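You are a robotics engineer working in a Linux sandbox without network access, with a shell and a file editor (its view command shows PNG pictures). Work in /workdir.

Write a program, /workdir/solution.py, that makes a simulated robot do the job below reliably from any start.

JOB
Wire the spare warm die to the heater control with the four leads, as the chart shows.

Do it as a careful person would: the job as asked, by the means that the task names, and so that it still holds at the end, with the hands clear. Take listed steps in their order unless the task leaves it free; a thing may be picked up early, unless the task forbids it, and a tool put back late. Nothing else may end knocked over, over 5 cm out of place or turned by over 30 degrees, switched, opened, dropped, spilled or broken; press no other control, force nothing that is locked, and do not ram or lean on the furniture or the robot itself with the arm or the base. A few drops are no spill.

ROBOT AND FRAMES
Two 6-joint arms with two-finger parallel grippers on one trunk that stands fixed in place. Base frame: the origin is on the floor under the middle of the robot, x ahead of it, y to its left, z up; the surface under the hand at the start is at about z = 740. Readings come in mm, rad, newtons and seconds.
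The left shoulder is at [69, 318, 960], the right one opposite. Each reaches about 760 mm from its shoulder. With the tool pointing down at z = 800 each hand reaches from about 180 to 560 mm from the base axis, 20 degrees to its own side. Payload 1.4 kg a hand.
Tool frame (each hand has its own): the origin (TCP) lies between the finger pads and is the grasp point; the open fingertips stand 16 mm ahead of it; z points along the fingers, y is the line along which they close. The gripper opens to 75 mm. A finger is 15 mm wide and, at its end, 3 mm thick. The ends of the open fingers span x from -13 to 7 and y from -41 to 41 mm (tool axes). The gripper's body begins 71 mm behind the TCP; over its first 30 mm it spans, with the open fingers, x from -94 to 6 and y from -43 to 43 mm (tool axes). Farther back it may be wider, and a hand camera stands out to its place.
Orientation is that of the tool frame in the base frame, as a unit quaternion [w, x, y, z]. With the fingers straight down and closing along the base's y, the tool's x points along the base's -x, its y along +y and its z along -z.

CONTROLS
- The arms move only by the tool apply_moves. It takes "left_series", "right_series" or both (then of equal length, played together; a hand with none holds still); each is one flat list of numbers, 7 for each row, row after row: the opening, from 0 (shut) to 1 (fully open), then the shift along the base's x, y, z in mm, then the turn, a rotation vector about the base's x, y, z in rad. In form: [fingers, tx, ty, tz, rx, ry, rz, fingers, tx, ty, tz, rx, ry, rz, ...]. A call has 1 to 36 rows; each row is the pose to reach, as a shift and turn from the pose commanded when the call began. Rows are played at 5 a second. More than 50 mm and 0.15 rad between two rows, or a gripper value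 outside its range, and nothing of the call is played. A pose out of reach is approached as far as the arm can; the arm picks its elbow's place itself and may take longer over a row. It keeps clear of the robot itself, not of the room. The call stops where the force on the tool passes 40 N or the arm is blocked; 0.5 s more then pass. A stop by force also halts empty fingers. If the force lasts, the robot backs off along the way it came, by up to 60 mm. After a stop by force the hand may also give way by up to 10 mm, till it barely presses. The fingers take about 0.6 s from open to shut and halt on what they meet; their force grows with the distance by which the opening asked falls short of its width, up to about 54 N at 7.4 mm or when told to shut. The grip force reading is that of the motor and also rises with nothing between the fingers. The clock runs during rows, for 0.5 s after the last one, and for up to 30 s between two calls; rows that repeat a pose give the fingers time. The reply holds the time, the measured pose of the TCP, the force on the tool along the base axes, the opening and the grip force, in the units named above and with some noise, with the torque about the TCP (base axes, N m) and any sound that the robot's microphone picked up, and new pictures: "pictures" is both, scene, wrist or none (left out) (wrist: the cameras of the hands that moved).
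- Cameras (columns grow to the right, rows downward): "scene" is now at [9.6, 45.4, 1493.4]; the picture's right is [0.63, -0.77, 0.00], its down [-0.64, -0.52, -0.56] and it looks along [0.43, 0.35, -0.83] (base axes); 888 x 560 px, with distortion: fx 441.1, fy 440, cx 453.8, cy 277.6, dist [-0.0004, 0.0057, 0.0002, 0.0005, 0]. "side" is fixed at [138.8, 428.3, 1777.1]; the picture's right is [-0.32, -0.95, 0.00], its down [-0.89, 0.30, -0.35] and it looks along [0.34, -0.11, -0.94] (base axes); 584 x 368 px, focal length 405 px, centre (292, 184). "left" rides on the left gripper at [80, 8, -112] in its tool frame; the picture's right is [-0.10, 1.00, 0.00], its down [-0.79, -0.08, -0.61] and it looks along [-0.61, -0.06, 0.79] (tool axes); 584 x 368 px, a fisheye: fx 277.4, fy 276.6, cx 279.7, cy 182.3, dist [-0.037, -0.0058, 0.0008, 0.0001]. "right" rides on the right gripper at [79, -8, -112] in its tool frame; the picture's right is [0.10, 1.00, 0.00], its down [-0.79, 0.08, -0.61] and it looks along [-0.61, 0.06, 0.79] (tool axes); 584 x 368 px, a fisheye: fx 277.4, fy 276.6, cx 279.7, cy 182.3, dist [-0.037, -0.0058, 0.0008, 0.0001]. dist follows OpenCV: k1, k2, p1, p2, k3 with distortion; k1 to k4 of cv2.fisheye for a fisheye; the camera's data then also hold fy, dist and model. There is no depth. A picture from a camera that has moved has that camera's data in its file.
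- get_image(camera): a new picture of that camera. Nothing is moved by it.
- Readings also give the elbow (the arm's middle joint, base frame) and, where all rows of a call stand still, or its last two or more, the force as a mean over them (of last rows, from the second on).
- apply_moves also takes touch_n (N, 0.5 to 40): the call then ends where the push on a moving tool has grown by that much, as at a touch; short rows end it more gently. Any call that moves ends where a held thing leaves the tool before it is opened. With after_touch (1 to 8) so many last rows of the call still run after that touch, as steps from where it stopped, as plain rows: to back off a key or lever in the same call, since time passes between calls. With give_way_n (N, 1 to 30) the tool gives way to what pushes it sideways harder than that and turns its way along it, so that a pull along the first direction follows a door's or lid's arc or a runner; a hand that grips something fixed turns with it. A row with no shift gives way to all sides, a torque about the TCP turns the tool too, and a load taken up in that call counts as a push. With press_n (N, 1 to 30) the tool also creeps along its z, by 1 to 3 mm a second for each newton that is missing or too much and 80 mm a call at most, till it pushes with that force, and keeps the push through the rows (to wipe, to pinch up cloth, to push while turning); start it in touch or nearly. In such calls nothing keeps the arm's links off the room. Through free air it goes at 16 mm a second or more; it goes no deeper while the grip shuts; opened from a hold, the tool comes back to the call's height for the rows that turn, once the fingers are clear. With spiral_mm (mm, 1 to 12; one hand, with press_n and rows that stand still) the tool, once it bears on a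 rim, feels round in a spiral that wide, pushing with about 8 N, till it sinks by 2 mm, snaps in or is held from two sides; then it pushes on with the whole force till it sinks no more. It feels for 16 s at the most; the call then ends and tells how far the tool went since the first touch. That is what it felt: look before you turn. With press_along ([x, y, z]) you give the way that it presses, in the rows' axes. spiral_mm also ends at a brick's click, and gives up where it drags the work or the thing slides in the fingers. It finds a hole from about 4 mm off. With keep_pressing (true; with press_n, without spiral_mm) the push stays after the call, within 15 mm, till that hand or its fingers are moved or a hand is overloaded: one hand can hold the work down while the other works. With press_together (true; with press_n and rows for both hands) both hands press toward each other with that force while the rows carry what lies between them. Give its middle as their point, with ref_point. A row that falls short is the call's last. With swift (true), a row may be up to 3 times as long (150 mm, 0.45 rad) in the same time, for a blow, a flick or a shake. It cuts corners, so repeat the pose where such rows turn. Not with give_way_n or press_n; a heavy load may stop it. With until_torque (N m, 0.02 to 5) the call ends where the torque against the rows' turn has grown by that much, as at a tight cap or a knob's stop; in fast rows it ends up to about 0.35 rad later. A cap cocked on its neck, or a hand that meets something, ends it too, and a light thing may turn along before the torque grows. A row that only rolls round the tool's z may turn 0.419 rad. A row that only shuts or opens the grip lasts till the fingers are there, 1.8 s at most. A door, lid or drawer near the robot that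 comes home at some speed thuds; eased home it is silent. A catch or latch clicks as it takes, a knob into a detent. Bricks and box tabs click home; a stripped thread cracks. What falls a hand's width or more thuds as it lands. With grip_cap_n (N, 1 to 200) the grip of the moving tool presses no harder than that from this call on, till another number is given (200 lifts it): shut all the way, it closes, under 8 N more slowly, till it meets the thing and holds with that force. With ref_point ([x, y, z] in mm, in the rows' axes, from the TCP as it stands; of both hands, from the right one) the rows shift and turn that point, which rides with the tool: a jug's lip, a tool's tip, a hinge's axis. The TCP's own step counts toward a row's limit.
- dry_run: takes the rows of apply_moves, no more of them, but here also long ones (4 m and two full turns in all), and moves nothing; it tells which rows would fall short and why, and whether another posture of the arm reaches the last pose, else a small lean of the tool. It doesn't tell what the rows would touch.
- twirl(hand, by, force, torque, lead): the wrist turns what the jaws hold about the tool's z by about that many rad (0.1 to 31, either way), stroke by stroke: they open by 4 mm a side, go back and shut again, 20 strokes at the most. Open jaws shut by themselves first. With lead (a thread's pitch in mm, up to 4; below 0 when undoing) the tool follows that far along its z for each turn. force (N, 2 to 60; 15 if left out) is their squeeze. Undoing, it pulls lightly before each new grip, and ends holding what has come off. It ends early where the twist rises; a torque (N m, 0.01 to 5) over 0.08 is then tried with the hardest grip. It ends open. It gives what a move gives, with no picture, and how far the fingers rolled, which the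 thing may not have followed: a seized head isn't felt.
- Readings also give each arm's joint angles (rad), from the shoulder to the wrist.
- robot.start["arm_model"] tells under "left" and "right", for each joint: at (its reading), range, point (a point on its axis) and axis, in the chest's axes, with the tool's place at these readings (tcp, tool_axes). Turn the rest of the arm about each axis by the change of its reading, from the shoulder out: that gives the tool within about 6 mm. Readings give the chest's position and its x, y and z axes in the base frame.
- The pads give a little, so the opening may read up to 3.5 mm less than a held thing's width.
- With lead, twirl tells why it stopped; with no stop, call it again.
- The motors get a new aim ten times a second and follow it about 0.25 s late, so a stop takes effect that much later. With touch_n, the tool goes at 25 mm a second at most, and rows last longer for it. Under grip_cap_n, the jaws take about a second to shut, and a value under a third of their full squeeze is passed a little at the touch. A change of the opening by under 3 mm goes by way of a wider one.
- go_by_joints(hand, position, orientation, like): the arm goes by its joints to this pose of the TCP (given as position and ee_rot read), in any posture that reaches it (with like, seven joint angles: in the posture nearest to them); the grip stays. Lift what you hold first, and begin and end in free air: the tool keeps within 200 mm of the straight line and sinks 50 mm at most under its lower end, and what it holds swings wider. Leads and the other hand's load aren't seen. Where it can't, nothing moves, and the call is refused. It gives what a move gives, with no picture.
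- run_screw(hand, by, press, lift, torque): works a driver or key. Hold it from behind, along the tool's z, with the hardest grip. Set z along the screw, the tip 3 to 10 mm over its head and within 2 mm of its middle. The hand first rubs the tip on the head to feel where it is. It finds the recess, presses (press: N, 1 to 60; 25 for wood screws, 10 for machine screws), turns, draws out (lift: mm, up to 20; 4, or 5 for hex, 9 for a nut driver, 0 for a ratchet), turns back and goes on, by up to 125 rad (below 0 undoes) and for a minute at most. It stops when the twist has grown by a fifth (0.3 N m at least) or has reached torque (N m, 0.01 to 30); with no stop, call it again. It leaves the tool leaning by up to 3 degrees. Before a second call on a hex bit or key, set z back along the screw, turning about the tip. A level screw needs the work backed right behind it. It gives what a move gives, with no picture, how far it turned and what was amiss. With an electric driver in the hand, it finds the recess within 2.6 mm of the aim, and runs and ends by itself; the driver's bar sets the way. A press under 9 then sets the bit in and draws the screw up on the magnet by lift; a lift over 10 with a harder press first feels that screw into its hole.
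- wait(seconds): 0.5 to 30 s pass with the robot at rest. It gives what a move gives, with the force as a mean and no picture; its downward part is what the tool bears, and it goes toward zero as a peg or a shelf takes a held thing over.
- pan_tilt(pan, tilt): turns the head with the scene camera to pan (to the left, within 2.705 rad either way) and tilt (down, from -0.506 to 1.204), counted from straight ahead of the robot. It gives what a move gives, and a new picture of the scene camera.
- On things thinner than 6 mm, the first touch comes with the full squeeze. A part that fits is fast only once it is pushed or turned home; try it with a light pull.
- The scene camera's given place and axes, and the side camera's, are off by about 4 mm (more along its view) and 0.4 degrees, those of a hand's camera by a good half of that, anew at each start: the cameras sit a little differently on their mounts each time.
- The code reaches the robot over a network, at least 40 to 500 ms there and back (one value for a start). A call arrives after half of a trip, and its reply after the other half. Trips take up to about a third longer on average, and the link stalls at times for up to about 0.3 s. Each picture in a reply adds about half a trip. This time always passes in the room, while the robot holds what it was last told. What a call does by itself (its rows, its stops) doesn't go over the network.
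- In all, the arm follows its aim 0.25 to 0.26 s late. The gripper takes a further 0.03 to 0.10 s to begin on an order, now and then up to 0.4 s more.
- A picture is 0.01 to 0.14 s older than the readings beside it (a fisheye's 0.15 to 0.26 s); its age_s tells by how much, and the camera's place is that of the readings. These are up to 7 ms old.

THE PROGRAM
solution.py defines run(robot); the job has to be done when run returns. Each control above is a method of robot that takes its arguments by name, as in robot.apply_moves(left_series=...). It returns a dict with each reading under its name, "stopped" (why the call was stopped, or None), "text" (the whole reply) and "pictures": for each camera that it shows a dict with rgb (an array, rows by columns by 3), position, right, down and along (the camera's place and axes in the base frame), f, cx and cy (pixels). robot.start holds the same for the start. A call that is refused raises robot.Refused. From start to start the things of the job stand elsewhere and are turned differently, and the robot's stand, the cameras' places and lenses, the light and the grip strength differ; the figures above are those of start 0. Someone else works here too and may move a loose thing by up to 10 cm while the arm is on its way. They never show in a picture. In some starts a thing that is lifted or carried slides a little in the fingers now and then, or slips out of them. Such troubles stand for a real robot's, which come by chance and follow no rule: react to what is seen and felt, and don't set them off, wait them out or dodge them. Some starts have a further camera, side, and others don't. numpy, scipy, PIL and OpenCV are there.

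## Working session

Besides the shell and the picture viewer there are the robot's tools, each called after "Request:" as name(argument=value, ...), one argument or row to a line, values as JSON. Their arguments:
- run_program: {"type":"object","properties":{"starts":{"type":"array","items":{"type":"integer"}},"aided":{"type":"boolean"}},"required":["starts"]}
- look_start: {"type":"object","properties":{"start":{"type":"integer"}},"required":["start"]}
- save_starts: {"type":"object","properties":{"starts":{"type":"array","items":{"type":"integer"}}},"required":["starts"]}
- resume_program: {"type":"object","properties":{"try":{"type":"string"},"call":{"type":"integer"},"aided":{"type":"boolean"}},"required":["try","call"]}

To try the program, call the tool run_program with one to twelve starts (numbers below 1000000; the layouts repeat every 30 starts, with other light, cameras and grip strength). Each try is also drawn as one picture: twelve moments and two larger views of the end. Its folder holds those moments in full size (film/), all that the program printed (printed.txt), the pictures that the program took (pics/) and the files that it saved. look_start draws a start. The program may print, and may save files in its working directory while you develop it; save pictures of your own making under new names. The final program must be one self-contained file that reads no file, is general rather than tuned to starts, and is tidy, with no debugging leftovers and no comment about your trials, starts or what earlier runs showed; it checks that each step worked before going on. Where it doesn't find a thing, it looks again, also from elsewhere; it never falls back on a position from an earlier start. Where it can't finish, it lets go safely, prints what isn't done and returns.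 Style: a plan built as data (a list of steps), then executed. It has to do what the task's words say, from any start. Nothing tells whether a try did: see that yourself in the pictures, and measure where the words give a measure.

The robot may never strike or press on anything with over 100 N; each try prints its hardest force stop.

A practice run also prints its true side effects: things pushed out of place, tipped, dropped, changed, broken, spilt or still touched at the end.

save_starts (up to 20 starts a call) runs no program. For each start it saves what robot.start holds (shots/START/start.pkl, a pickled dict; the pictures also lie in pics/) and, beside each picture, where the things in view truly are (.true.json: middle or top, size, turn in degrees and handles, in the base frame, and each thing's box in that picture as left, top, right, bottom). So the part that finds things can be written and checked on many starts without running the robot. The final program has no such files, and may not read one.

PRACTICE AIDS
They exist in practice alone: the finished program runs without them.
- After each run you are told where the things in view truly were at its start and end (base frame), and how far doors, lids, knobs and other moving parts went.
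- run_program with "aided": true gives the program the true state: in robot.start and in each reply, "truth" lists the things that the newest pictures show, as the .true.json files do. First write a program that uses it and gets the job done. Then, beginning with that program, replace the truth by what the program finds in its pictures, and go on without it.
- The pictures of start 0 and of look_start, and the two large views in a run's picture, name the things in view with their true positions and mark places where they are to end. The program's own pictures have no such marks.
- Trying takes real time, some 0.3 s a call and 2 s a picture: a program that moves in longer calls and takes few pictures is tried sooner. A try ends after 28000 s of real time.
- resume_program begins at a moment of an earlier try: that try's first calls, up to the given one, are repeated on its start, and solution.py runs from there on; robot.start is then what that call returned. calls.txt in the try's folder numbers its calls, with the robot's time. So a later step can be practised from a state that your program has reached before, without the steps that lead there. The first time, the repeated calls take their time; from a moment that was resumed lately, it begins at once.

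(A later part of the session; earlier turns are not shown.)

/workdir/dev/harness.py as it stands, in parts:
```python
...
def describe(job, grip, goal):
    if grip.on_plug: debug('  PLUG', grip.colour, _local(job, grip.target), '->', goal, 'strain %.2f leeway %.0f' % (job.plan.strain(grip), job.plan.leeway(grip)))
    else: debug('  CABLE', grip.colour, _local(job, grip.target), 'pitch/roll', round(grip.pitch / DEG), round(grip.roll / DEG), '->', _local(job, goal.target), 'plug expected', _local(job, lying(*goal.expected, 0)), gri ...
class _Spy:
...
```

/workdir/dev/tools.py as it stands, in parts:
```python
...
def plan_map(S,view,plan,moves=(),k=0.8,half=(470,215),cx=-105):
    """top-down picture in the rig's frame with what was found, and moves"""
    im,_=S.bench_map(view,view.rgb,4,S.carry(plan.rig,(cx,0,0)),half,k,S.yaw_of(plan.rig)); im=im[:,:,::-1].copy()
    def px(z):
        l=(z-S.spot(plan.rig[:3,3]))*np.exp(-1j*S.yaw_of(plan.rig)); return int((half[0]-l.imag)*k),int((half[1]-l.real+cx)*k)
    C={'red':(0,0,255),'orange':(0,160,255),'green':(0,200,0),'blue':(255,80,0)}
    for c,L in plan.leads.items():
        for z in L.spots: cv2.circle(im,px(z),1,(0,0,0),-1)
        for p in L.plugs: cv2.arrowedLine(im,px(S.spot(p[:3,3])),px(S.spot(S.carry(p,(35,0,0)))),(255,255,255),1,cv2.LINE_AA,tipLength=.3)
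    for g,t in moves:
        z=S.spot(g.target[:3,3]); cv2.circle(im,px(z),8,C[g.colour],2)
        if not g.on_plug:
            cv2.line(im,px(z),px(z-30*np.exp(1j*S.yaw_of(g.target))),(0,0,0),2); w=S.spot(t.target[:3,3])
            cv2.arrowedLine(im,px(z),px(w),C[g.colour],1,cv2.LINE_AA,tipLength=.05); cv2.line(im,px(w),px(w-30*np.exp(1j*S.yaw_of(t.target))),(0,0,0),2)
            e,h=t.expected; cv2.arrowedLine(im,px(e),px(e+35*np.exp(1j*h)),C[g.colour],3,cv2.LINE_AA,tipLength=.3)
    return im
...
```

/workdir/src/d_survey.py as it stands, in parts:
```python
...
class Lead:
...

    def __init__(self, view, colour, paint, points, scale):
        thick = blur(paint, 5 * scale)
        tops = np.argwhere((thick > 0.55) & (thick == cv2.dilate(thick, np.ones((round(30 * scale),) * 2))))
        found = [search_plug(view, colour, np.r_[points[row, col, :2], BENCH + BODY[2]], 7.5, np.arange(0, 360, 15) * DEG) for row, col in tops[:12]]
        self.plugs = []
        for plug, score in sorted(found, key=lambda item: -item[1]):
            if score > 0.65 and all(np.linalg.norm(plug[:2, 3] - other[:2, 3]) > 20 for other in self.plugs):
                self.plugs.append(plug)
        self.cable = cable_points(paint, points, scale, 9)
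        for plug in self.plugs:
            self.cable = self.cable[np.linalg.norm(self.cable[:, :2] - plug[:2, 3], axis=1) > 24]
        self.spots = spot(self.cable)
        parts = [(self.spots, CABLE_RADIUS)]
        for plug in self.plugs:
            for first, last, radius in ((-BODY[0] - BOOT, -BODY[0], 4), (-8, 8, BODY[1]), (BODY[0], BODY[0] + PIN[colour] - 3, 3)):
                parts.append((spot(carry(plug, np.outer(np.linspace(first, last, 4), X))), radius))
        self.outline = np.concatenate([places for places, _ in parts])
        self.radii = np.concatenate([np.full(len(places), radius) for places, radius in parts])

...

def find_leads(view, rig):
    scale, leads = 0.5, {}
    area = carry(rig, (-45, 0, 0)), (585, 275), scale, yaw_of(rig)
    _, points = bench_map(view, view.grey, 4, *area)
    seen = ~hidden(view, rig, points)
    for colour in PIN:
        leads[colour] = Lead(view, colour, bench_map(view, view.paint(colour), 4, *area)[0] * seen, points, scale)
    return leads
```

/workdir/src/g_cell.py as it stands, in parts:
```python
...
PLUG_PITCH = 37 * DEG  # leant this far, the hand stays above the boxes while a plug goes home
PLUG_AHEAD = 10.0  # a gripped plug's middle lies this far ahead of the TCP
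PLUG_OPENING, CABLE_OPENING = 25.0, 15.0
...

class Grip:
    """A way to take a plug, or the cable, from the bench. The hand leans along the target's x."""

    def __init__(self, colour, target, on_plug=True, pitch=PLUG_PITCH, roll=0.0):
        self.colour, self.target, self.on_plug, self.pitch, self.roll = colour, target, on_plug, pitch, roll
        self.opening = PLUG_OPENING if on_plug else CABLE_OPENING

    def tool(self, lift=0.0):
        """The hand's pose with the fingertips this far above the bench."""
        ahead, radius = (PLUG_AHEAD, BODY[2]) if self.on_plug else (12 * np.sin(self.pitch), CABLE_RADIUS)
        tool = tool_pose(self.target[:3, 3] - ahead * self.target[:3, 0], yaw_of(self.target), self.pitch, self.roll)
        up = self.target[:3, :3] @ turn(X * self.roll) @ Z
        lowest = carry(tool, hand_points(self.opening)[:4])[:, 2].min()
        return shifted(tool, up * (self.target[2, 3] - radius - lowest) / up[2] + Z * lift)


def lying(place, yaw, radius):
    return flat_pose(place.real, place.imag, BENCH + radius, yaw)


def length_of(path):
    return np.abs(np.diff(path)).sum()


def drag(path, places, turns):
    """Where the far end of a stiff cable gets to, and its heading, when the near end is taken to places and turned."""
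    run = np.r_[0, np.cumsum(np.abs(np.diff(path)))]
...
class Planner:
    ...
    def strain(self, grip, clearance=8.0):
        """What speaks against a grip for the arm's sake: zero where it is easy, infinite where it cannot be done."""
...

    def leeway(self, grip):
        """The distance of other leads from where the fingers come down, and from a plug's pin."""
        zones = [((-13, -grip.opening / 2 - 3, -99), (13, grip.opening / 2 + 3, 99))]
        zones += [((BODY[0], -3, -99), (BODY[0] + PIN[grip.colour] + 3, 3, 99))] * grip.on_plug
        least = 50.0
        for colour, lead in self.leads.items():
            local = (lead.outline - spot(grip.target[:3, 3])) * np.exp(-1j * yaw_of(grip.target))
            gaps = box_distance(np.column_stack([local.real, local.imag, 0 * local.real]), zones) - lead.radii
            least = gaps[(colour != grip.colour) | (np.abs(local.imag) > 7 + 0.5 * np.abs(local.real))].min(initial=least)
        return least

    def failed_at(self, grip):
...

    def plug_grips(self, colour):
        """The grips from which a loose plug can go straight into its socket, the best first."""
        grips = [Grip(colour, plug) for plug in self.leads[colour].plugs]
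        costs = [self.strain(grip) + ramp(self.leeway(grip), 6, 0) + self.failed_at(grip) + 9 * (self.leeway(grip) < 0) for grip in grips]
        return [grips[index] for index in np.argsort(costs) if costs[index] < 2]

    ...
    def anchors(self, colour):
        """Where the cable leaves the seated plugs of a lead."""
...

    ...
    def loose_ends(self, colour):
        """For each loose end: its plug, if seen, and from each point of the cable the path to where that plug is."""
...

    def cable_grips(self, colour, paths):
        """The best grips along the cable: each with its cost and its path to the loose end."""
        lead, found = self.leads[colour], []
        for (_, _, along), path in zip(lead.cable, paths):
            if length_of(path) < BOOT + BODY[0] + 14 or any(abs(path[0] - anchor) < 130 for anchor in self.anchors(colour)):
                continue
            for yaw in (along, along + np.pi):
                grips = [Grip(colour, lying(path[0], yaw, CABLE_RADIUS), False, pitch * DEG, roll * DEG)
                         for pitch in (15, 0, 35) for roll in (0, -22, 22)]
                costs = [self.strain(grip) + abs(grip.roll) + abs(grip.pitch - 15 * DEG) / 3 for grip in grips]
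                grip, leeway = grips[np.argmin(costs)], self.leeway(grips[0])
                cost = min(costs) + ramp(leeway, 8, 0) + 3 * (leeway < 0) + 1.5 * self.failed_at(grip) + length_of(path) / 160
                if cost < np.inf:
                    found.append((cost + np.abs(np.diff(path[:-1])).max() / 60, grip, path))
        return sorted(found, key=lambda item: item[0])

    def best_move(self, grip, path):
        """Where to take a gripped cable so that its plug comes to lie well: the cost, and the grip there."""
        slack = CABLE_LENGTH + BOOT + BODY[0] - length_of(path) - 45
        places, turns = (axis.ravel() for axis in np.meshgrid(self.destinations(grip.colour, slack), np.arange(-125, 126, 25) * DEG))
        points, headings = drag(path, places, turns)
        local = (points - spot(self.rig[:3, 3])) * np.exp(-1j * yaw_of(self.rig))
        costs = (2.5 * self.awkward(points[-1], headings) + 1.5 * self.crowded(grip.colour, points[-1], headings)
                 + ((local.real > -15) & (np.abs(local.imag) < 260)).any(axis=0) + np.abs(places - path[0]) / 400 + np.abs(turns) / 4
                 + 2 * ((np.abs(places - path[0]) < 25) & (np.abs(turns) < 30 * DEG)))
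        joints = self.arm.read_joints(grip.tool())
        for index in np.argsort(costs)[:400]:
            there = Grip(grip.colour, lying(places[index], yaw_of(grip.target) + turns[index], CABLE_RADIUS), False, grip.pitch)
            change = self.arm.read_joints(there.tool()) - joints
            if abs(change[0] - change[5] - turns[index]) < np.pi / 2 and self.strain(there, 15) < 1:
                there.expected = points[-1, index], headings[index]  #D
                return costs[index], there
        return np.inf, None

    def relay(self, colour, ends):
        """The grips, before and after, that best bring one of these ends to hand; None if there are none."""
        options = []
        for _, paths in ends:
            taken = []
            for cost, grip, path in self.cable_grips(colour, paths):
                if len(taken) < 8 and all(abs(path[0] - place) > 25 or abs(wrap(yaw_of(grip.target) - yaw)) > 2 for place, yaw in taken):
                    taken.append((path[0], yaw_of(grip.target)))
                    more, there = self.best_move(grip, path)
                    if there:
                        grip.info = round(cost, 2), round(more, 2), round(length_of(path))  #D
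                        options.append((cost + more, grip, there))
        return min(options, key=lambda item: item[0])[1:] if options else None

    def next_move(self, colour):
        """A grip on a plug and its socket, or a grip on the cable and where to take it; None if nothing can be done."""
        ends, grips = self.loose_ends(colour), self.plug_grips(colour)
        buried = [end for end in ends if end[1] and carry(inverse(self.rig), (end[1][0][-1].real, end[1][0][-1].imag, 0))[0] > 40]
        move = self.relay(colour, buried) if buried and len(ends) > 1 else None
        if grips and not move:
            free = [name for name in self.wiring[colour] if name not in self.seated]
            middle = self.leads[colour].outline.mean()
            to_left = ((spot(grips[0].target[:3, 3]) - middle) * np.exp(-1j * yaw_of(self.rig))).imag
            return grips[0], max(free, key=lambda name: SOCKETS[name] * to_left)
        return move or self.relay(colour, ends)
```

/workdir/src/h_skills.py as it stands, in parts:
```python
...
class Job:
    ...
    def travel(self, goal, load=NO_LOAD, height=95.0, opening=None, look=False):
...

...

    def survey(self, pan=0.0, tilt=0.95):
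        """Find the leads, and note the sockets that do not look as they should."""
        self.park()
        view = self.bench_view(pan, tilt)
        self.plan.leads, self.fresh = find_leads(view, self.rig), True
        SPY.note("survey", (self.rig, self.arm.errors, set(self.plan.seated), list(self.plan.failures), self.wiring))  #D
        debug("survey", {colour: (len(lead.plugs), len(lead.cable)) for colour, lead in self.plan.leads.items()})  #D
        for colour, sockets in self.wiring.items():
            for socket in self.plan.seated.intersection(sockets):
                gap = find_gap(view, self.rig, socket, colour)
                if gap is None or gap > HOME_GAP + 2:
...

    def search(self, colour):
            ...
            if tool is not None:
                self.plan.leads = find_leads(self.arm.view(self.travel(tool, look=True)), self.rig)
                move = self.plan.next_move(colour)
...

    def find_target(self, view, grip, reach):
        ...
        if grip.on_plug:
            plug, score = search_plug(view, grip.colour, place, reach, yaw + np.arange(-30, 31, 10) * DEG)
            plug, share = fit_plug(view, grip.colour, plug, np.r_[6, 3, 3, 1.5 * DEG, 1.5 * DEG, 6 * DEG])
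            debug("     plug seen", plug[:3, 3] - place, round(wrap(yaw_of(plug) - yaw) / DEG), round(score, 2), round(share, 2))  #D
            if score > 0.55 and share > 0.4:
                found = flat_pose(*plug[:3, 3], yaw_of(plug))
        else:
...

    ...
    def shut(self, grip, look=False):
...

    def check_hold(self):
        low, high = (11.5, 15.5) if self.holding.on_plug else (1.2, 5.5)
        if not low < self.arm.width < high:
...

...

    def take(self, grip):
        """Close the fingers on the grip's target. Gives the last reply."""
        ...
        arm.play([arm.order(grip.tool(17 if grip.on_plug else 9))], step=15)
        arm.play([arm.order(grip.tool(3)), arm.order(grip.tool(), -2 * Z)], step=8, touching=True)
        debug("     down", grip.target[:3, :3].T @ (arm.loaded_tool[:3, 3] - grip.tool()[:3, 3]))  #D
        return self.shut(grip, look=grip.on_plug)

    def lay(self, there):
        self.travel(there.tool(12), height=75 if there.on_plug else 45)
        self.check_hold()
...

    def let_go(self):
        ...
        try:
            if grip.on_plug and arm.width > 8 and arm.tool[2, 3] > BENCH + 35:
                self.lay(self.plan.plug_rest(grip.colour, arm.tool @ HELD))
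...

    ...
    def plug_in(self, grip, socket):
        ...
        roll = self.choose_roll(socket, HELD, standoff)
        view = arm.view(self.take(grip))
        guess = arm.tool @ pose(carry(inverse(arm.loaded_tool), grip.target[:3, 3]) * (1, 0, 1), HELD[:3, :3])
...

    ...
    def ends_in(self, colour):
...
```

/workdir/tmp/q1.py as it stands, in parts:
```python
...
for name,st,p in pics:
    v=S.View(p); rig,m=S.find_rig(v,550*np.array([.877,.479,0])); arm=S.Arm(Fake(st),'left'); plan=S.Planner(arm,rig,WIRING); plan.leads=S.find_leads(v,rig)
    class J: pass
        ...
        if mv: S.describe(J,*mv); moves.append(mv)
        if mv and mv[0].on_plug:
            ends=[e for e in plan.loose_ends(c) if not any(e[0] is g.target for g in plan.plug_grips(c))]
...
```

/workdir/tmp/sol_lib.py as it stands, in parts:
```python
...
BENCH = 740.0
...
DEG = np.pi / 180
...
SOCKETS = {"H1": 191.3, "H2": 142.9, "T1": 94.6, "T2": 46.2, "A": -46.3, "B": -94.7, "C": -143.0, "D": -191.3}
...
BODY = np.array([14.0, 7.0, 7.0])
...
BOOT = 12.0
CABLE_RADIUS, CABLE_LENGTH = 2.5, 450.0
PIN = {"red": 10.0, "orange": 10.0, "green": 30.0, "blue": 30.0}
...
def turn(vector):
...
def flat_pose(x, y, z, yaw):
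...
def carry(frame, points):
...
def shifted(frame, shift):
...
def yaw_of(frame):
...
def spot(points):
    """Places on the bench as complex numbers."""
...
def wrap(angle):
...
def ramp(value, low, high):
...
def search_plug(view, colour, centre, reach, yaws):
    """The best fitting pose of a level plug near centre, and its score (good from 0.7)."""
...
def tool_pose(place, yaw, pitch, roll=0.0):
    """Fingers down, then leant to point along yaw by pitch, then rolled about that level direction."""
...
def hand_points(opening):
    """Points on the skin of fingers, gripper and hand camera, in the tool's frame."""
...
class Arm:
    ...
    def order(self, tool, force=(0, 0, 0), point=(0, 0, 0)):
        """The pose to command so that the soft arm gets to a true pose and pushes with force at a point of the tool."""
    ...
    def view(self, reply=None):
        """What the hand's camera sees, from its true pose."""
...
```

View /workdir/tmp/a.png

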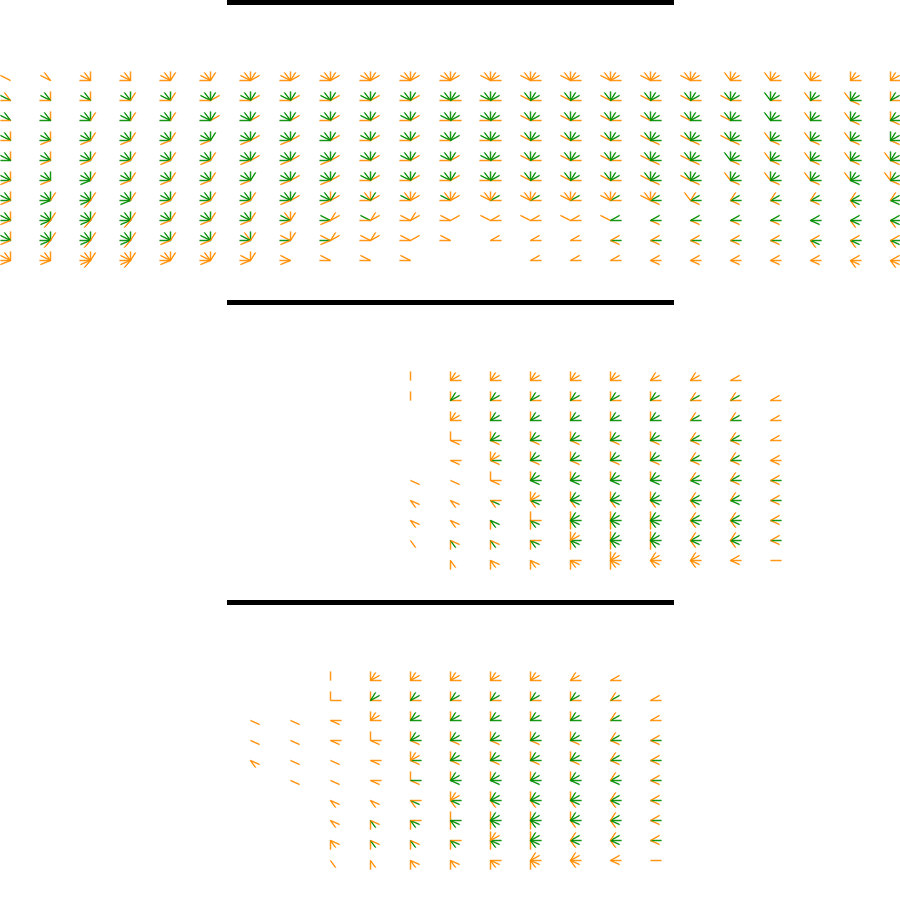

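```bash
cd /workdir; cat > dev/ed.py <<'EOF'
def sub(p,a,b):
    p='/workdir/src/'+p; s=open(p).read(); assert s.count(a)==1,(p,s.count(a),a); open(p,'w').write(s.replace(a,b))
def between(p,a,b,new):
    p='/workdir/src/'+p; s=open(p).read(); i=s.index(a); j=s.index(b,i); open(p,'w').write(s[:i]+new+s[j:])
EOF
PYTHONPATH=dev python3 - <<'EOF'
from ed import *
between('g_cell.py','class Grip:','def length_of','''class Grip:
    """A way to take a plug, or the cable, from the bench. The hand leans along the target's x."""

    def __init__(self, colour, target, on_plug=True, pitch=PLUG_PITCH, roll=0.0, backward=False):
        self.colour, self.target, self.on_plug = colour, target, on_plug
        self.pitch, self.roll, self.backward = pitch, roll, backward
        self.opening, self.radius = (PLUG_OPENING, BODY[2]) if on_plug else (CABLE_OPENING, CABLE_RADIUS)

    def tool(self, lift=0.0):
        """The hand's pose with the fingertips this far above the bench."""
        ahead = PLUG_AHEAD * self.pitch / PLUG_PITCH if self.on_plug else 12 * np.sin(self.pitch)
        tool = tool_pose(self.target[:3, 3] - ahead * self.target[:3, 0], yaw_of(self.target), self.pitch, self.roll)
        up = self.target[:3, :3] @ turn(X * self.roll) @ Z
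        lowest = carry(tool, hand_points(self.opening)[:4])[:, 2].min()
        return shifted(tool, up * (self.target[2, 3] - self.radius - lowest) / up[2] + Z * lift)

    def moved(self, place, yaw):
        """The same hold, upright, at another place on the bench."""
        return Grip(self.colour, lying(place, yaw, self.radius), self.on_plug, self.pitch, 0.0, self.backward)


def lying(place, yaw, radius):
    return flat_pose(place.real, place.imag, BENCH + radius, yaw)


''')
sub('g_cell.py',"        zones += [((BODY[0], -3, -99), (BODY[0] + PIN[grip.colour] + 3, 3, 99))] * grip.on_plug\n","        zones += [((BODY[0], -3, -99), (BODY[0] + PIN[grip.colour] + 3, 3, 99))] * with_pin\n")
sub('g_cell.py','def leeway(self, grip):','def leeway(self, grip, with_pin=False):')
sub('g_cell.py','''        costs = [self.strain(grip) + ramp(self.leeway(grip), 6, 0) + self.failed_at(grip) + 9 * (self.leeway(grip) < 0) for grip in grips]
''','''        costs = [self.strain(grip) + self.failed_at(grip) + np.interp(self.leeway(grip, True), (-1, 0, 6), (2, 0.9, 0)) for grip in grips]
''')
between('g_cell.py','    def cable_grips(','    def best_move','''    def relay_grips(self, colour, plug, paths):
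        """The best grips by which to move a loose end: each with its cost and its path to that end."""
        holds = [(False, along, path) for along, path in zip(self.leads[colour].cable[:, 2], paths)
                 if length_of(path) > BOOT + BODY[0] + 14 and all(abs(path[0] - anchor) > 130 for anchor in self.anchors(colour))]
        if plug is not None:
            holds.append((True, yaw_of(plug), spot(carry(plug, [0 * X, X]))))
        found = []
        for (on_plug, along, path), backward in itertools.product(holds, (False, True)):
            target = lying(path[0], along + np.pi * backward, BODY[2] if on_plug else CABLE_RADIUS)
            grips = [Grip(colour, target, on_plug, pitch * DEG, roll * DEG, backward) for pitch in (15, 0, 35) for roll in (0, -23, 23)]
            costs = [self.strain(grip) + 1.5 * abs(grip.roll) + abs(grip.pitch - 15 * DEG) / 3 for grip in grips]
            grip = grips[np.argmin(costs)]
            cost = min(costs) + np.interp(self.leeway(grip), (-1, 0, 8), (4, 1, 0)) + 1.5 * self.failed_at(grip)
            if cost < np.inf:
                found.append((cost + length_of(path) / 160 + np.abs(np.diff(path[:-1])).max(initial=9) / 60, grip, path))
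        return sorted(found, key=lambda item: item[0])

''')
sub('g_cell.py','there = Grip(grip.colour, lying(places[index], yaw_of(grip.target) + turns[index], CABLE_RADIUS), False, grip.pitch)','there = grip.moved(places[index], yaw_of(grip.target) + turns[index])')
sub('g_cell.py','''        for _, paths in ends:
            taken = []
            for cost, grip, path in self.cable_grips(colour, paths):''','''        for plug, paths in ends:
            taken = []
            for cost, grip, path in self.relay_grips(colour, plug, paths):''')
sub('g_cell.py','Where to take a gripped cable so that its plug','Where to take a gripped lead so that its plug')
sub('g_cell.py','or a grip on the cable and where to take it','or some grip and where to take it')
sub('d_survey.py','def __init__(self, view, colour, paint, points, scale):','def __init__(self, view, colour, paint, points, scale, loose_ends):')
sub('d_survey.py','if score > 0.65 and all(','if score > 0.65 and len(self.plugs) < loose_ends and all(')
sub('d_survey.py','def find_leads(view, rig):','def find_leads(view, rig, loose_ends):')
sub('d_survey.py','area = carry(rig, (-45, 0, 0)), (585, 275)','area = carry(rig, (-40, 0, 0)), (585, 265)')
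sub('d_survey.py','* seen, points, scale)','* seen, points, scale, loose_ends[colour])')
sub('h_skills.py','self.plan.leads, self.fresh = find_leads(view, self.rig), True','self.see_leads(view)\n        self.fresh = True')
sub('h_skills.py','self.plan.leads = find_leads(self.arm.view(self.travel(tool, look=True)), self.rig)','self.see_leads(self.arm.view(self.travel(tool, look=True)))')
sub('h_skills.py','    def survey(self','''    def see_leads(self, view):
        self.plan.leads = find_leads(view, self.rig, {colour: 2 - self.ends_in(colour) for colour in self.wiring})

    def survey(self''')
sub('h_skills.py','''            plug, score = search_plug(view, grip.colour, place, reach, yaw + np.arange(-30, 31, 10) * DEG)''','''            flip = np.pi * grip.backward
            plug, score = search_plug(view, grip.colour, place, reach, yaw + flip + np.arange(-30, 31, 10) * DEG)''')
sub('h_skills.py','round(wrap(yaw_of(plug) - yaw) / DEG)','round(wrap(yaw_of(plug) + flip - yaw) / DEG)')
sub('h_skills.py','found = flat_pose(*plug[:3, 3], yaw_of(plug))','found = flat_pose(*plug[:3, 3], yaw_of(plug) + flip)')
sub('h_skills.py','(11.5, 15.5) if','(11.5, 15.5 + 12 * abs(self.holding.roll)) if')
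sub('h_skills.py','def take(self, grip):','def take(self, grip, look=False):')
sub('h_skills.py','return self.shut(grip, look=grip.on_plug)','return self.shut(grip, look)')
sub('h_skills.py','view = arm.view(self.take(grip))','view = arm.view(self.take(grip, look=True))')
sub('h_skills.py','arm.order(grip.tool(), -2 * Z)','arm.order(grip.tool(), -Z * (2 + 4 * abs(grip.roll)))')
sub('h_skills.py','        if grip.on_plug:\n            return self.plug_in','        if goal in SOCKETS:\n            return self.plug_in')
sub('h_skills.py','self.travel(there.tool(12), height=75 if there.on_plug else 45)','self.travel(there.tool(12), height=50)')
sub('h_skills.py','if grip.on_plug and arm.width > 8 and arm.tool[2, 3] > BENCH + 35:','if grip.on_plug and not grip.backward and arm.width > 8 and arm.tool[2, 3] > BENCH + 35:')
EOF
sed -i "s/    if grip.on_plug: debug('  PLUG'/    if goal in SOCKETS: debug('  PLUG'/; s/job.plan.leeway(grip))/job.plan.leeway(grip, True))/; s/debug('  CABLE', grip.colour/debug('  MOVEPLUG' if grip.on_plug else '  CABLE', grip.colour/" dev/harness.py; sed -i 's/        if not g.on_plug:/        if not isinstance(t,str):/' dev/tools.py; sed -i "s/S.find_leads(v,rig)/S.find_leads(v,rig,dict.fromkeys(S.PIN,2))/; s/if mv and mv\[0\].on_plug/if mv and isinstance(mv[1],str)/" tmp/q1.py; python3 tmp/q1.py 2>&1 | sed 's/array//g' | cut -c1-130 | sed -n '13,32p'; dev/mk.sh
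```

```text
  t 0.007446765899658203
012_start15 [438.5 275.1] 0.7358984
  CABLE red [ -76.  -90. -108.] pitch/roll 0 0 -> [-190. -105. -108.] plug expected [-180. -177.  -62.] (0.77, 0.32, 75) plugs [([
  PLUG orange [ -81. -320.  -81.] -> A strain 0.00 leeway 39
  CABLE orange [-160.   64.  -78.] pitch/roll 0 0 -> [-150.  -35.   47.] plug expected [-230.  -67.  173.] (0.83, 2.44, 92) plugs 
  CABLE green [ -34. -100.  -83.] pitch/roll 15 23 -> [-230. -105.  -83.] plug expected [-201. -162.  -54.] (1.18, 0.51, 65) plugs
  PLUG blue [-135. -269.  -99.] -> B strain 0.00 leeway 23
  CABLE blue [-82. 172.  79.] pitch/roll 0 0 -> [-230. -105.  -46.] plug expected [-194. -123.  -22.] (0.49, 1.63, 41) plugs [([-1
  t 0.43359804153442383
012_start29 [503.1 187.9] 0.7074042
  CABLE red [ -70. -202.  -59.] pitch/roll 35 0 -> [-170.  -35.  -59.] plug expected [-101. -151.  -61.] (1.17, 0.95, 135) plugs [
  PLUG orange [-240. -242.  -96.] -> A strain 0.02 leeway 50
  MOVEPLUG orange [-179.  236. -102.] pitch/roll 0 -23 -> [-190.  -35.  158.] plug expected [-189.  -35.  -13.] (0.85, 1.61, 1) pl
  CABLE green [ -44. -176.  -82.] pitch/roll 35 23 -> [-170. -140. -107.] plug expected [-174. -185.  -91.] (1.17, 0.67, 45) plugs
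  PLUG blue [-135.  -97. -102.] -> B strain 0.00 leeway 43
  t 0.010771512985229492
2 [543.  325.7] 0.7605518
  PLUG red [-110.  177.   94.] -> H1 strain 0.00 leeway 31
  PLUG orange [-225.  186.   94.] -> H2 strain 0.00 leeway 41
  CABLE green [  74. -286. -111.] pitch/roll 0 23 -> [-150. -350. -111.] plug expected [-148. -392.  -82.] (1.78, 0.66, 43) plugs 
built
```

Request:
run_program(
  starts=[13],
  aided=true,
)

```text
start 13: the program ran to its end; ended at 1112 s after 857 calls; force stops 0; side effects: none; picture: runs/017_start13/film.png
truly, at the start (base frame, mm): red lead middle [437.0, 281.0, 743.0]; red plug middle [438.0, 521.0, 747.0], turned 128.0 degrees; red plug middle [438.0, 41.0, 747.0], turned -137.0 degrees; orange lead middle [314.0, 273.0, 743.0]; orange plug middle [338.0, 511.0, 747.0], turned 111.0 degrees; orange plug middle [291.0, 34.0, 747.0], turned -135.0 degrees; green lead middle [494.0, 444.0, 743.0]; green plug middle [472.0, 693.0, 747.0], turned 83.0 degrees; green plug middle [515.0, 195.0, 747.0], turned -80.0 degrees; blue lead middle [370.0, 368.0, 743.0]; blue plug middle [355.0, 618.0, 747.0], turned 71.0 degrees; blue plug middle [383.0, 119.0, 747.0], turned -68.0 degrees
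truly, at the end (base frame, mm): red lead middle [434.0, 354.0, 759.0]; red plug middle [525.0, 520.0, 785.0], turned 101.0 degrees; red plug middle [525.0, 188.0, 785.0], turned 88.0 degrees; orange lead middle [405.0, 379.0, 763.0]; orange plug middle [525.0, 472.0, 785.0], turned 165.0 degrees; orange plug middle [525.0, 284.0, 784.0], turned 166.0 degrees; green lead middle [369.0, 306.0, 752.0]; green plug middle [534.0, 424.0, 785.0], turned -144.0 degrees; green plug middle [395.0, 97.0, 747.0], turned -23.0 degrees; blue lead middle [399.0, 313.0, 761.0]; blue plug middle [535.0, 376.0, 785.0], turned -175.0 degrees; blue plug middle [534.0, 236.0, 785.0], turned 92.0 degrees
Setback: the hand does not reach socket D
Setback: the hand does not reach socket D
Setback: the hand does not reach socket D
Setback: the hand does not reach socket D
Setback: the hand does not reach socket D
Could not plug in end 2 of the green lead: the green lead is not plugged in
Setback: the hand does not reach socket D
Setback: the hand does not reach socket D
Setback: the hand does not reach socket D
Setback: the hand does not reach socket D
Could not plug in end 2 of the green lead: the green lead is not plugged in
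Setback: the hand does not reach socket D
Setback: the hand does not reach socket D
Setback: the hand does not reach socket D
Setback: the hand does not reach socket D
Could not plug in end 2 of the green lead: the green lead is not plugged in
Not done: green in D
calls 452 cpu 32
```

```bash
cd /workdir; wc -l src/*.py dev/*.py; cat src/h_skills.py
```

```text
  181 src/a_core.py
  120 src/b_fronts.py
   92 src/c_plugs.py
  144 src/d_survey.py
   47 src/d_tchart.py
   58 src/e_kin.py
  125 src/f_arm.py
  234 src/g_cell.py
  367 src/h_skills.py
   43 src/i_run.py
   16 dev/e1.py
   13 dev/e2.py
   25 dev/e3.py
   13 dev/e4.py
   27 dev/e5.py
    4 dev/ed.py
   42 dev/harness.py
   26 dev/lib0.py
   38 dev/lib1.py
   68 dev/tools.py
   28 dev/x1.py
   51 dev/x2.py
   33 dev/x3.py
 1795 total
# ---------------------------------------------------------------- the work

# Poses in the rig's frame from which the hand looks: x, y, z, then yaw, pitch and roll in degrees.
CALIBRATION_STANDS = [(-120, -60, 130, 0, 30, 0), (-90, -150, 90, 0, 38, 15), (-110, 60, 90, -70, 35, 0), (-90, 110, 90, 0, 38, -15),
                      (-190, 0, 110, 0, 15, 0), (-110, -80, 90, 70, 35, 0), (-170, -120, 90, 45, 20, 20), (-170, 60, 90, -45, 20, -20),
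                      (-80, 0, 90, 0, 38, 0), (-150, -200, 90, 20, 40, 0)]
SEARCH_STANDS = [(-150, 0, 200, 90, 0, 0), (-150, 0, 200, -90, 0, 0), (-130, 250, 200, 70, 0, 0), (-130, -200, 200, -70, 0, 0),
                 (20, 0, 220, 90, 0, 0), (20, 0, 220, -90, 0, 0)]
HEAD_TURNS = [(0, 0.95), (0.1, 1.1), (-0.25, 0.9), (0.3, 0.85), (-0.1, 0.7)]  # pan away from the boxes, and tilt
PIN_OFFSETS = [(0, 0), (0, 2.5), (0, -2.5), (2.5, 0), (-2.5, 0)]  # aside and up, for one try after another
HOME_GAP = 5.0


class Job:
    """The robot's skills. Each checks its result and raises Setback if it did not work."""

    def __init__(self, robot):
        self.robot = robot
        self.arms = [Arm(robot, side) for side in ("left", "right")]
        self.arm = self.rig = self.wiring = self.plan = self.holding = None
        self.unsure, self.fresh = set(), False

    # ------------------------------------------------------------ moving

    @staticmethod
    def rest_pose(arm):
        return arm.tool_at(np.array([1.8 * np.sign(arm.shoulder[1]), 0.2, 1.45, 1.35, 0, 0]))

    def stand(self, x, y, z, *angles):
        """A looking pose; None if the hand cannot stand there."""
        tool = self.rig @ tool_pose((x, y, z), *np.multiply(angles, DEG))
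        return tool if self.plan.room(tool) > 0.1 and self.plan.clearance(tool, 20) > 30 else None

    def travel(self, goal, load=NO_LOAD, height=95.0, opening=None, look=False):
        arm, self.fresh = self.arm, False
        route = self.plan.route(goal, max(arm.width, opening or 0), load, height)
        reply = arm.play([arm.order(tool) for tool in route], opening, look=look)
        if reply["stopped"] or np.linalg.norm(arm.tool[:3, 3] - goal[:3, 3]) > 15:
            raise Setback("the arm did not get where it was sent")
        return reply

    def clear_view(self):
        for arm in self.arms:
            raised = shifted(arm.tool, Z * max(0, BENCH + 250 - arm.tool[2, 3]))
            if arm.play([arm.order(tool) for tool in arm.sweep(raised, self.rest_pose(arm))], opening=20)["stopped"]:
                raise Setback(f"the {arm.side} arm was stopped on its way aside")

    def park(self):
        if np.linalg.norm(self.arm.tool[:3, 3] - self.rest_pose(self.arm)[:3, 3]) > 20:
            self.travel(self.rest_pose(self.arm), height=130)

    # ------------------------------------------------------------ looking

    def head_view(self, pan, tilt):
        return View(self.robot.pan_tilt(pan=float(pan), tilt=float(tilt))["pictures"]["scene"])

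    def bench_view(self, pan=0.0, tilt=0.95):
        return self.head_view(np.angle(spot(carry(self.rig, -60 * X))) + pan, tilt)

    def find_boxes(self):
        for pan, tilt in [(0.5, 0.95), (0, 0.95), (-0.5, 0.95), (0.9, 1.05), (0.3, 0.7)]:
            self.rig, match = find_rig(self.head_view(pan, tilt), 550 * np.array([np.cos(pan), np.sin(pan), 0]))
            if match > 0.5:
                debug("rig", self.rig[:2, 3], yaw_of(self.rig) / DEG, match)  #D
                self.arm = self.arms[int(self.rig[1, 3] < 0)]
                return
        raise Setback("the heater control and the die holder were not found")

    def read_wiring(self):
        for pan, tilt in HEAD_TURNS:
            self.wiring = read_chart(self.bench_view(pan, tilt))
            if self.wiring:
                debug("chart", pan, tilt, self.wiring)  #D
                self.plan = Planner(self.arm, self.rig, self.wiring)
                return
        raise Setback("the chart could not be read")

    def calibrate(self):
        """Look at the fronts from several poses to learn the arm's errors."""
        arm = self.arm
        for stand in CALIBRATION_STANDS:
            tool = self.stand(*stand)
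            if tool is not None:
                view = arm.view(self.travel(tool, height=110, look=True))
                known = len(arm.sightings) > 1
                match = match_fronts(view, self.rig, arm.tool[:3, 3], (5, 1.5 * DEG) if known else (15, 4 * DEG), 12 if known else 36)
                debug("  calib", match and (len(match[1]), round(np.abs(view.project(match[1]) - match[2]).mean(), 1)))  #D
                if match:
                    arm.learn(view, *match[1:])
        debug("errors", arm.errors[:6] / DEG, arm.errors[6:12], arm.errors[12:] / DEG)  #D
        if len(arm.sightings) < 3:
            raise Setback("the hand's camera did not find the sockets")

    def sight_fronts(self, reply):
        """The hand's picture, and the rig's frame as it shows there."""
        view = self.arm.view(reply)
        match = match_fronts(view, self.rig, self.arm.tool[:3, 3], (3, 0.15 * DEG), 10)
        if not match:
            raise Setback("the hand's camera did not find the sockets")
        return view, view.pose @ inverse(match[0]) @ self.rig

    def see_leads(self, view):
        self.plan.leads = find_leads(view, self.rig, {colour: 2 - self.ends_in(colour) for colour in self.wiring})

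    def survey(self, pan=0.0, tilt=0.95):
        """Find the leads, and note the sockets that do not look as they should."""
        self.park()
        view = self.bench_view(pan, tilt)
        self.see_leads(view)
        self.fresh = True
        SPY.note("survey", (self.rig, self.arm.errors, set(self.plan.seated), list(self.plan.failures), self.wiring))  #D
        debug("survey", {colour: (len(lead.plugs), len(lead.cable)) for colour, lead in self.plan.leads.items()})  #D
        for colour, sockets in self.wiring.items():
            for socket in self.plan.seated.intersection(sockets):
                gap = find_gap(view, self.rig, socket, colour)
                if gap is None or gap > HOME_GAP + 2:
                    self.unsure.add(socket)

    def search(self, colour):
        """Look for a lead from other places, until something can be done with it."""
        for pan, tilt in HEAD_TURNS[1:3]:
            self.survey(pan, tilt)
            move = self.plan.next_move(colour)
            if move:
                return move
        for stand in SEARCH_STANDS:
            tool = self.stand(*stand)
            if tool is not None:
                self.see_leads(self.arm.view(self.travel(tool, look=True)))
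                move = self.plan.next_move(colour)
                if move:
                    return move
        raise Setback(f"no part of the {colour} lead was found within reach")

    def find_target(self, view, grip, reach):
        """Move the grip's target to where this picture shows it."""
        place, yaw, found = grip.target[:3, 3], yaw_of(grip.target), None
        if grip.on_plug:
            flip = np.pi * grip.backward
            plug, score = search_plug(view, grip.colour, place, reach, yaw + flip + np.arange(-30, 31, 10) * DEG)
            plug, share = fit_plug(view, grip.colour, plug, np.r_[6, 3, 3, 1.5 * DEG, 1.5 * DEG, 6 * DEG])
            debug("     plug seen", plug[:3, 3] - place, round(wrap(yaw_of(plug) + flip - yaw) / DEG), round(score, 2), round(share, 2))  #D
            if score > 0.55 and share > 0.4:
                found = flat_pose(*plug[:3, 3], yaw_of(plug) + flip)
        else:
            paint, points = bench_map(view, view.paint(grip.colour), CABLE_RADIUS, place, (reach + 12, reach + 12), 1, yaw)
            cable = cable_points(paint, points, 1, 3)
            if len(cable):
                x, y, along = cable[np.abs(spot(cable) - spot(place)).argmin()]
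                debug("     cable seen", np.r_[x, y] - place[:2], round(wrap(2 * (along - yaw)) / 2 / DEG))  #D
                if np.cos(2 * (along - yaw)) > 0:
                    found = flat_pose(x, y, place[2], yaw + wrap(2 * (along - yaw)) / 2)
        if found is None:
            raise Setback(f"the {grip.colour} lead is not where it was")
        grip.target = found
        if self.plan.clearance(grip.tool(), grip.opening) < 3 or self.plan.room(grip.tool()) < 0.03:
            raise Setback(f"there is no room for the hand at the {grip.colour} lead")

    # ------------------------------------------------------------ picking up and laying down

    def shut(self, grip, look=False):
        arm = self.arm
        self.holding = grip
        reply = arm.play([arm.aim], opening=0, hold=4, touching=True, look=look)
        debug("     shut", arm.width)  #D
        self.check_hold()
        return reply

    def check_hold(self):
        low, high = (11.5, 15.5 + 12 * abs(self.holding.roll)) if self.holding.on_plug else (1.2, 5.5)
        if not low < self.arm.width < high:
            raise Setback(f"the {self.holding.colour} lead is not properly in the fingers")

    def release(self, way):
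        """Open the fingers and draw them away."""
        arm = self.arm
        arm.play([arm.aim], opening=max(self.holding.opening, arm.width + 8), hold=2, touching=True)
        self.holding = None
        return arm.play([arm.order(shifted(arm.tool, way))], step=15)

    def take(self, grip, look=False):
        """Close the fingers on the grip's target. Gives the last reply."""
        arm = self.arm
        self.find_target(arm.view(self.travel(grip.tool(45), opening=grip.opening, look=True)), grip, 20)
        self.find_target(arm.view(arm.play([arm.order(grip.tool(lift)) for lift in (35, 19)], step=15, look=True)), grip, 8)
        arm.play([arm.order(grip.tool(17 if grip.on_plug else 9))], step=15)
        arm.play([arm.order(grip.tool(3)), arm.order(grip.tool(), -Z * (2 + 4 * abs(grip.roll)))], step=8, touching=True)
        debug("     down", grip.target[:3, :3].T @ (arm.loaded_tool[:3, 3] - grip.tool()[:3, 3]))  #D
        return self.shut(grip, look)

    def lay(self, there):
        self.travel(there.tool(12), height=50)
        self.check_hold()
        self.arm.play([self.arm.order(there.tool(3))], step=8, touching=True)
        self.release(30 * Z)

    def let_go(self):
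        """Lay down whatever is in the fingers."""
        grip, arm = self.holding, self.arm
        if grip is None:
            return
        try:
            if grip.on_plug and not grip.backward and arm.width > 8 and arm.tool[2, 3] > BENCH + 35:
                self.lay(self.plan.plug_rest(grip.colour, arm.tool @ HELD))
        except Setback as setback:
            print("Setback:", setback)
        if self.holding:
            low = shifted(arm.tool, Z * min(0, BENCH + 22 - arm.tool[2, 3]))
            if arm.width > 1 and self.plan.clearance(low, grip.opening) > 5:
                arm.play([arm.order(low)], step=15, touching=True)
            self.release(-30 * arm.tool[:3, 2])

    # ------------------------------------------------------------ plugging in

    def choose_roll(self, socket, held, standoff):
        """The least roll of a plug about its pin at which the hand fits, from before the socket to home."""
        rolls = sorted(range(-35, 36, 5), key=abs)
        for room in (0.2, 0.07):
            for roll in np.multiply(rolls, DEG):
                far, home = (socket_pose(self.rig, socket, gap, roll) @ inverse(held) for gap in (standoff, 0))
                if (min(self.plan.room(far), self.plan.room(home)) > room and self.plan.clearance(far, 14) > -15
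                        and self.arm.can_reach(shifted(far, -4 * self.rig[:3, 0]))):
                    return roll
        raise Setback(f"the hand does not reach socket {socket}")

    def refit(self, view, colour, held):
        """The plug's pose in the fingers, changed only if the picture shows that it has slid."""
        guess = self.arm.tool @ held
        seen, share = fit_plug(view, colour, guess, np.r_[4, 1.5, 4, DEG, 6 * DEG, DEG], (8, 5, 3, 2, 1.5))
        moved = np.abs(view.project(carry(seen, CORNERS)) - view.project(carry(guess, CORNERS))).max()
        slide = inverse(guess) @ seen
        debug("     refit", slide[:3, 3], turn_vector(slide) / DEG, round(share, 2), round(moved, 1))  #D
        if share > 0.5 and moved < 2.5:
            return held
        shift, twist = difference(held @ slide, HELD)
        if share < 0.5 or np.linalg.norm(shift) > 7 or np.linalg.norm(twist) > 5 * DEG:
            raise Setback(f"the {colour} plug has slid in the fingers")
        return held @ slide

    def push_home(self, colour, home, held):
        """Push the held plug along its pin to the pose home, ever harder where it sticks. Tells whether it is fast."""
        arm, force = self.arm, 0.0

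        def gap():
            return -carry(inverse(home) @ arm.loaded_tool @ held, np.zeros(3))[0]

        def push(to_gap, newtons):
            goal = home @ pose(-X * to_gap) @ inverse(held)
            arm.play([arm.order(goal, home[:3, 0] * newtons, held[:3, 3])], step=9, touching=True)
            debug("      push", newtons, carry(inverse(home) @ arm.loaded_tool @ held, np.zeros(3)), true_plug(colour, arm.tool[:3, 3]))  #D
            self.check_hold()

        arm.snapped = False
        for _ in range(40):
            before = gap()
            limit = 22 if before < PIN[colour] - 4 else 16 if before < 15 else 8
            if arm.snapped or force > limit:
                break
            push(max(before - 4, -2), force)
            force = max(0, force + (3 if before - gap() < 1.5 else -2 if before - gap() > 5 else 0))
        push(gap(), 0)
        rest = gap()
        if arm.snapped or rest < HOME_GAP - 2:
            push(rest, -4)
            fast = gap() < rest + 3
            push(gap(), 0)
            if fast:
                return True
        force = 0.0
        while gap() < PIN[colour] + 6:
            before = gap()
            push(before + 6, -force)
            force = force + 3 if gap() - before < 1.5 else force / 2
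            if force > 16:
                self.release(-35 * arm.tool[:3, 2])
                raise Setback(f"the {colour} plug sticks in its socket")
        push(gap() + 3, 0)
        return False

    def plug_in(self, grip, socket):
        """Take a plug from the bench and seat it."""
        arm, colour = self.arm, grip.colour
        standoff = PIN[colour] + 12
        roll = self.choose_roll(socket, HELD, standoff)
        view = arm.view(self.take(grip, look=True))
        guess = arm.tool @ pose(carry(inverse(arm.loaded_tool), grip.target[:3, 3]) * (1, 0, 1), HELD[:3, :3])
        plug, share = fit_plug(view, colour, guess, np.r_[1.5, 2, 1.5, 0.5 * DEG, 0.7 * DEG, 0.5 * DEG])
        held = inverse(arm.tool) @ plug
        debug("     held", (inverse(HELD) @ held)[:3, 3], round(share, 2), "roll", round(roll / DEG))  #D
        if share < 0.5 or np.linalg.norm(held[:3, 3] - HELD[:3, 3]) > 8:
            raise Setback(f"the {colour} plug does not sit well in the fingers")
        load = carry(held, np.outer((-BODY[0] - BOOT, BODY[0], BODY[0] + PIN[colour]), X) - BODY[2] * Z)
        reply = self.travel(socket_pose(self.rig, socket, standoff, roll) @ inverse(held), load, height=75, look=True)
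        for offset in PIN_OFFSETS:
            self.check_hold()
            view, rig = self.sight_fronts(reply)
            reply, held = None, self.refit(view, colour, held)
            home = shifted(socket_pose(rig, socket, 0, roll), rig[:3, 1:3] @ offset)
            for gap in (standoff - 4, standoff - 8):
                arm.play([arm.order(home @ pose(-X * gap) @ inverse(held))], step=15)
            self.unsure.add(socket)
            fast = self.push_home(colour, home, held)
            self.unsure.discard(socket)
            if fast:
                self.plan.seated.add(socket)
                self.release(-35 * arm.tool[:3, 2])
                return
        raise Setback(f"the {colour} plug did not go into {socket}")

    def inspect(self, colour, socket):
        """Look at a doubtful socket from near, and push a plug home that is only partly in."""
        arm = self.arm
        was_seated = socket in self.plan.seated
        self.plan.seated.discard(socket)
        roll = self.choose_roll(socket, HELD, 15)

        def hand(rig, gap, back):
            return socket_pose(rig, socket, gap, roll) @ inverse(HELD) @ pose(-Z * back)

        view, rig = self.sight_fronts(self.travel(hand(self.rig, 5, 50), opening=PLUG_OPENING, look=True))
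        gap = find_gap(view, rig, socket, colour)
        if gap is not None and not (was_seated and gap < HOME_GAP):
            for back in (35, 22, 0):
                arm.play([arm.order(hand(rig, max(gap, 0), back))], step=10)
            self.shut(Grip(colour, socket_pose(rig, socket, gap)))
            if self.push_home(colour, socket_pose(rig, socket, 0, roll), HELD):
                self.release(-35 * arm.tool[:3, 2])
            else:
                gap = None
                self.let_go()
        self.unsure.discard(socket)
        if gap is not None:
            self.plan.seated.add(socket)

    def advance(self, colour):
        """Do the next thing that this lead needs."""
        doubtful = sorted(self.unsure.intersection(self.wiring[colour]))
        if doubtful:
            return self.inspect(colour, doubtful[0])
        grip, goal = self.plan.next_move(colour) or self.search(colour)
        describe(self, grip, goal)  #D
        self.plan.failures.append((colour, grip.on_plug, spot(grip.target[:3, 3])))
        if goal in SOCKETS:
            return self.plug_in(grip, goal)
        self.take(grip)
        self.lay(goal)

    def ends_in(self, colour):
        return len(self.plan.seated.intersection(self.wiring[colour]) - self.unsure)

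    def connect(self, colour, ends):
        """Work on a lead until so many of its ends are seen to be seated."""
        for attempt in range(9, -1, -1):
            try:
                if not self.fresh:
                    self.survey()
                if self.ends_in(colour) >= ends:
                    return
                if attempt:
                    self.advance(colour)
            except Setback as setback:
                print("Setback:", setback)
                self.let_go()
                self.fresh = False
        raise Setback(f"the {colour} lead is not plugged in")
```

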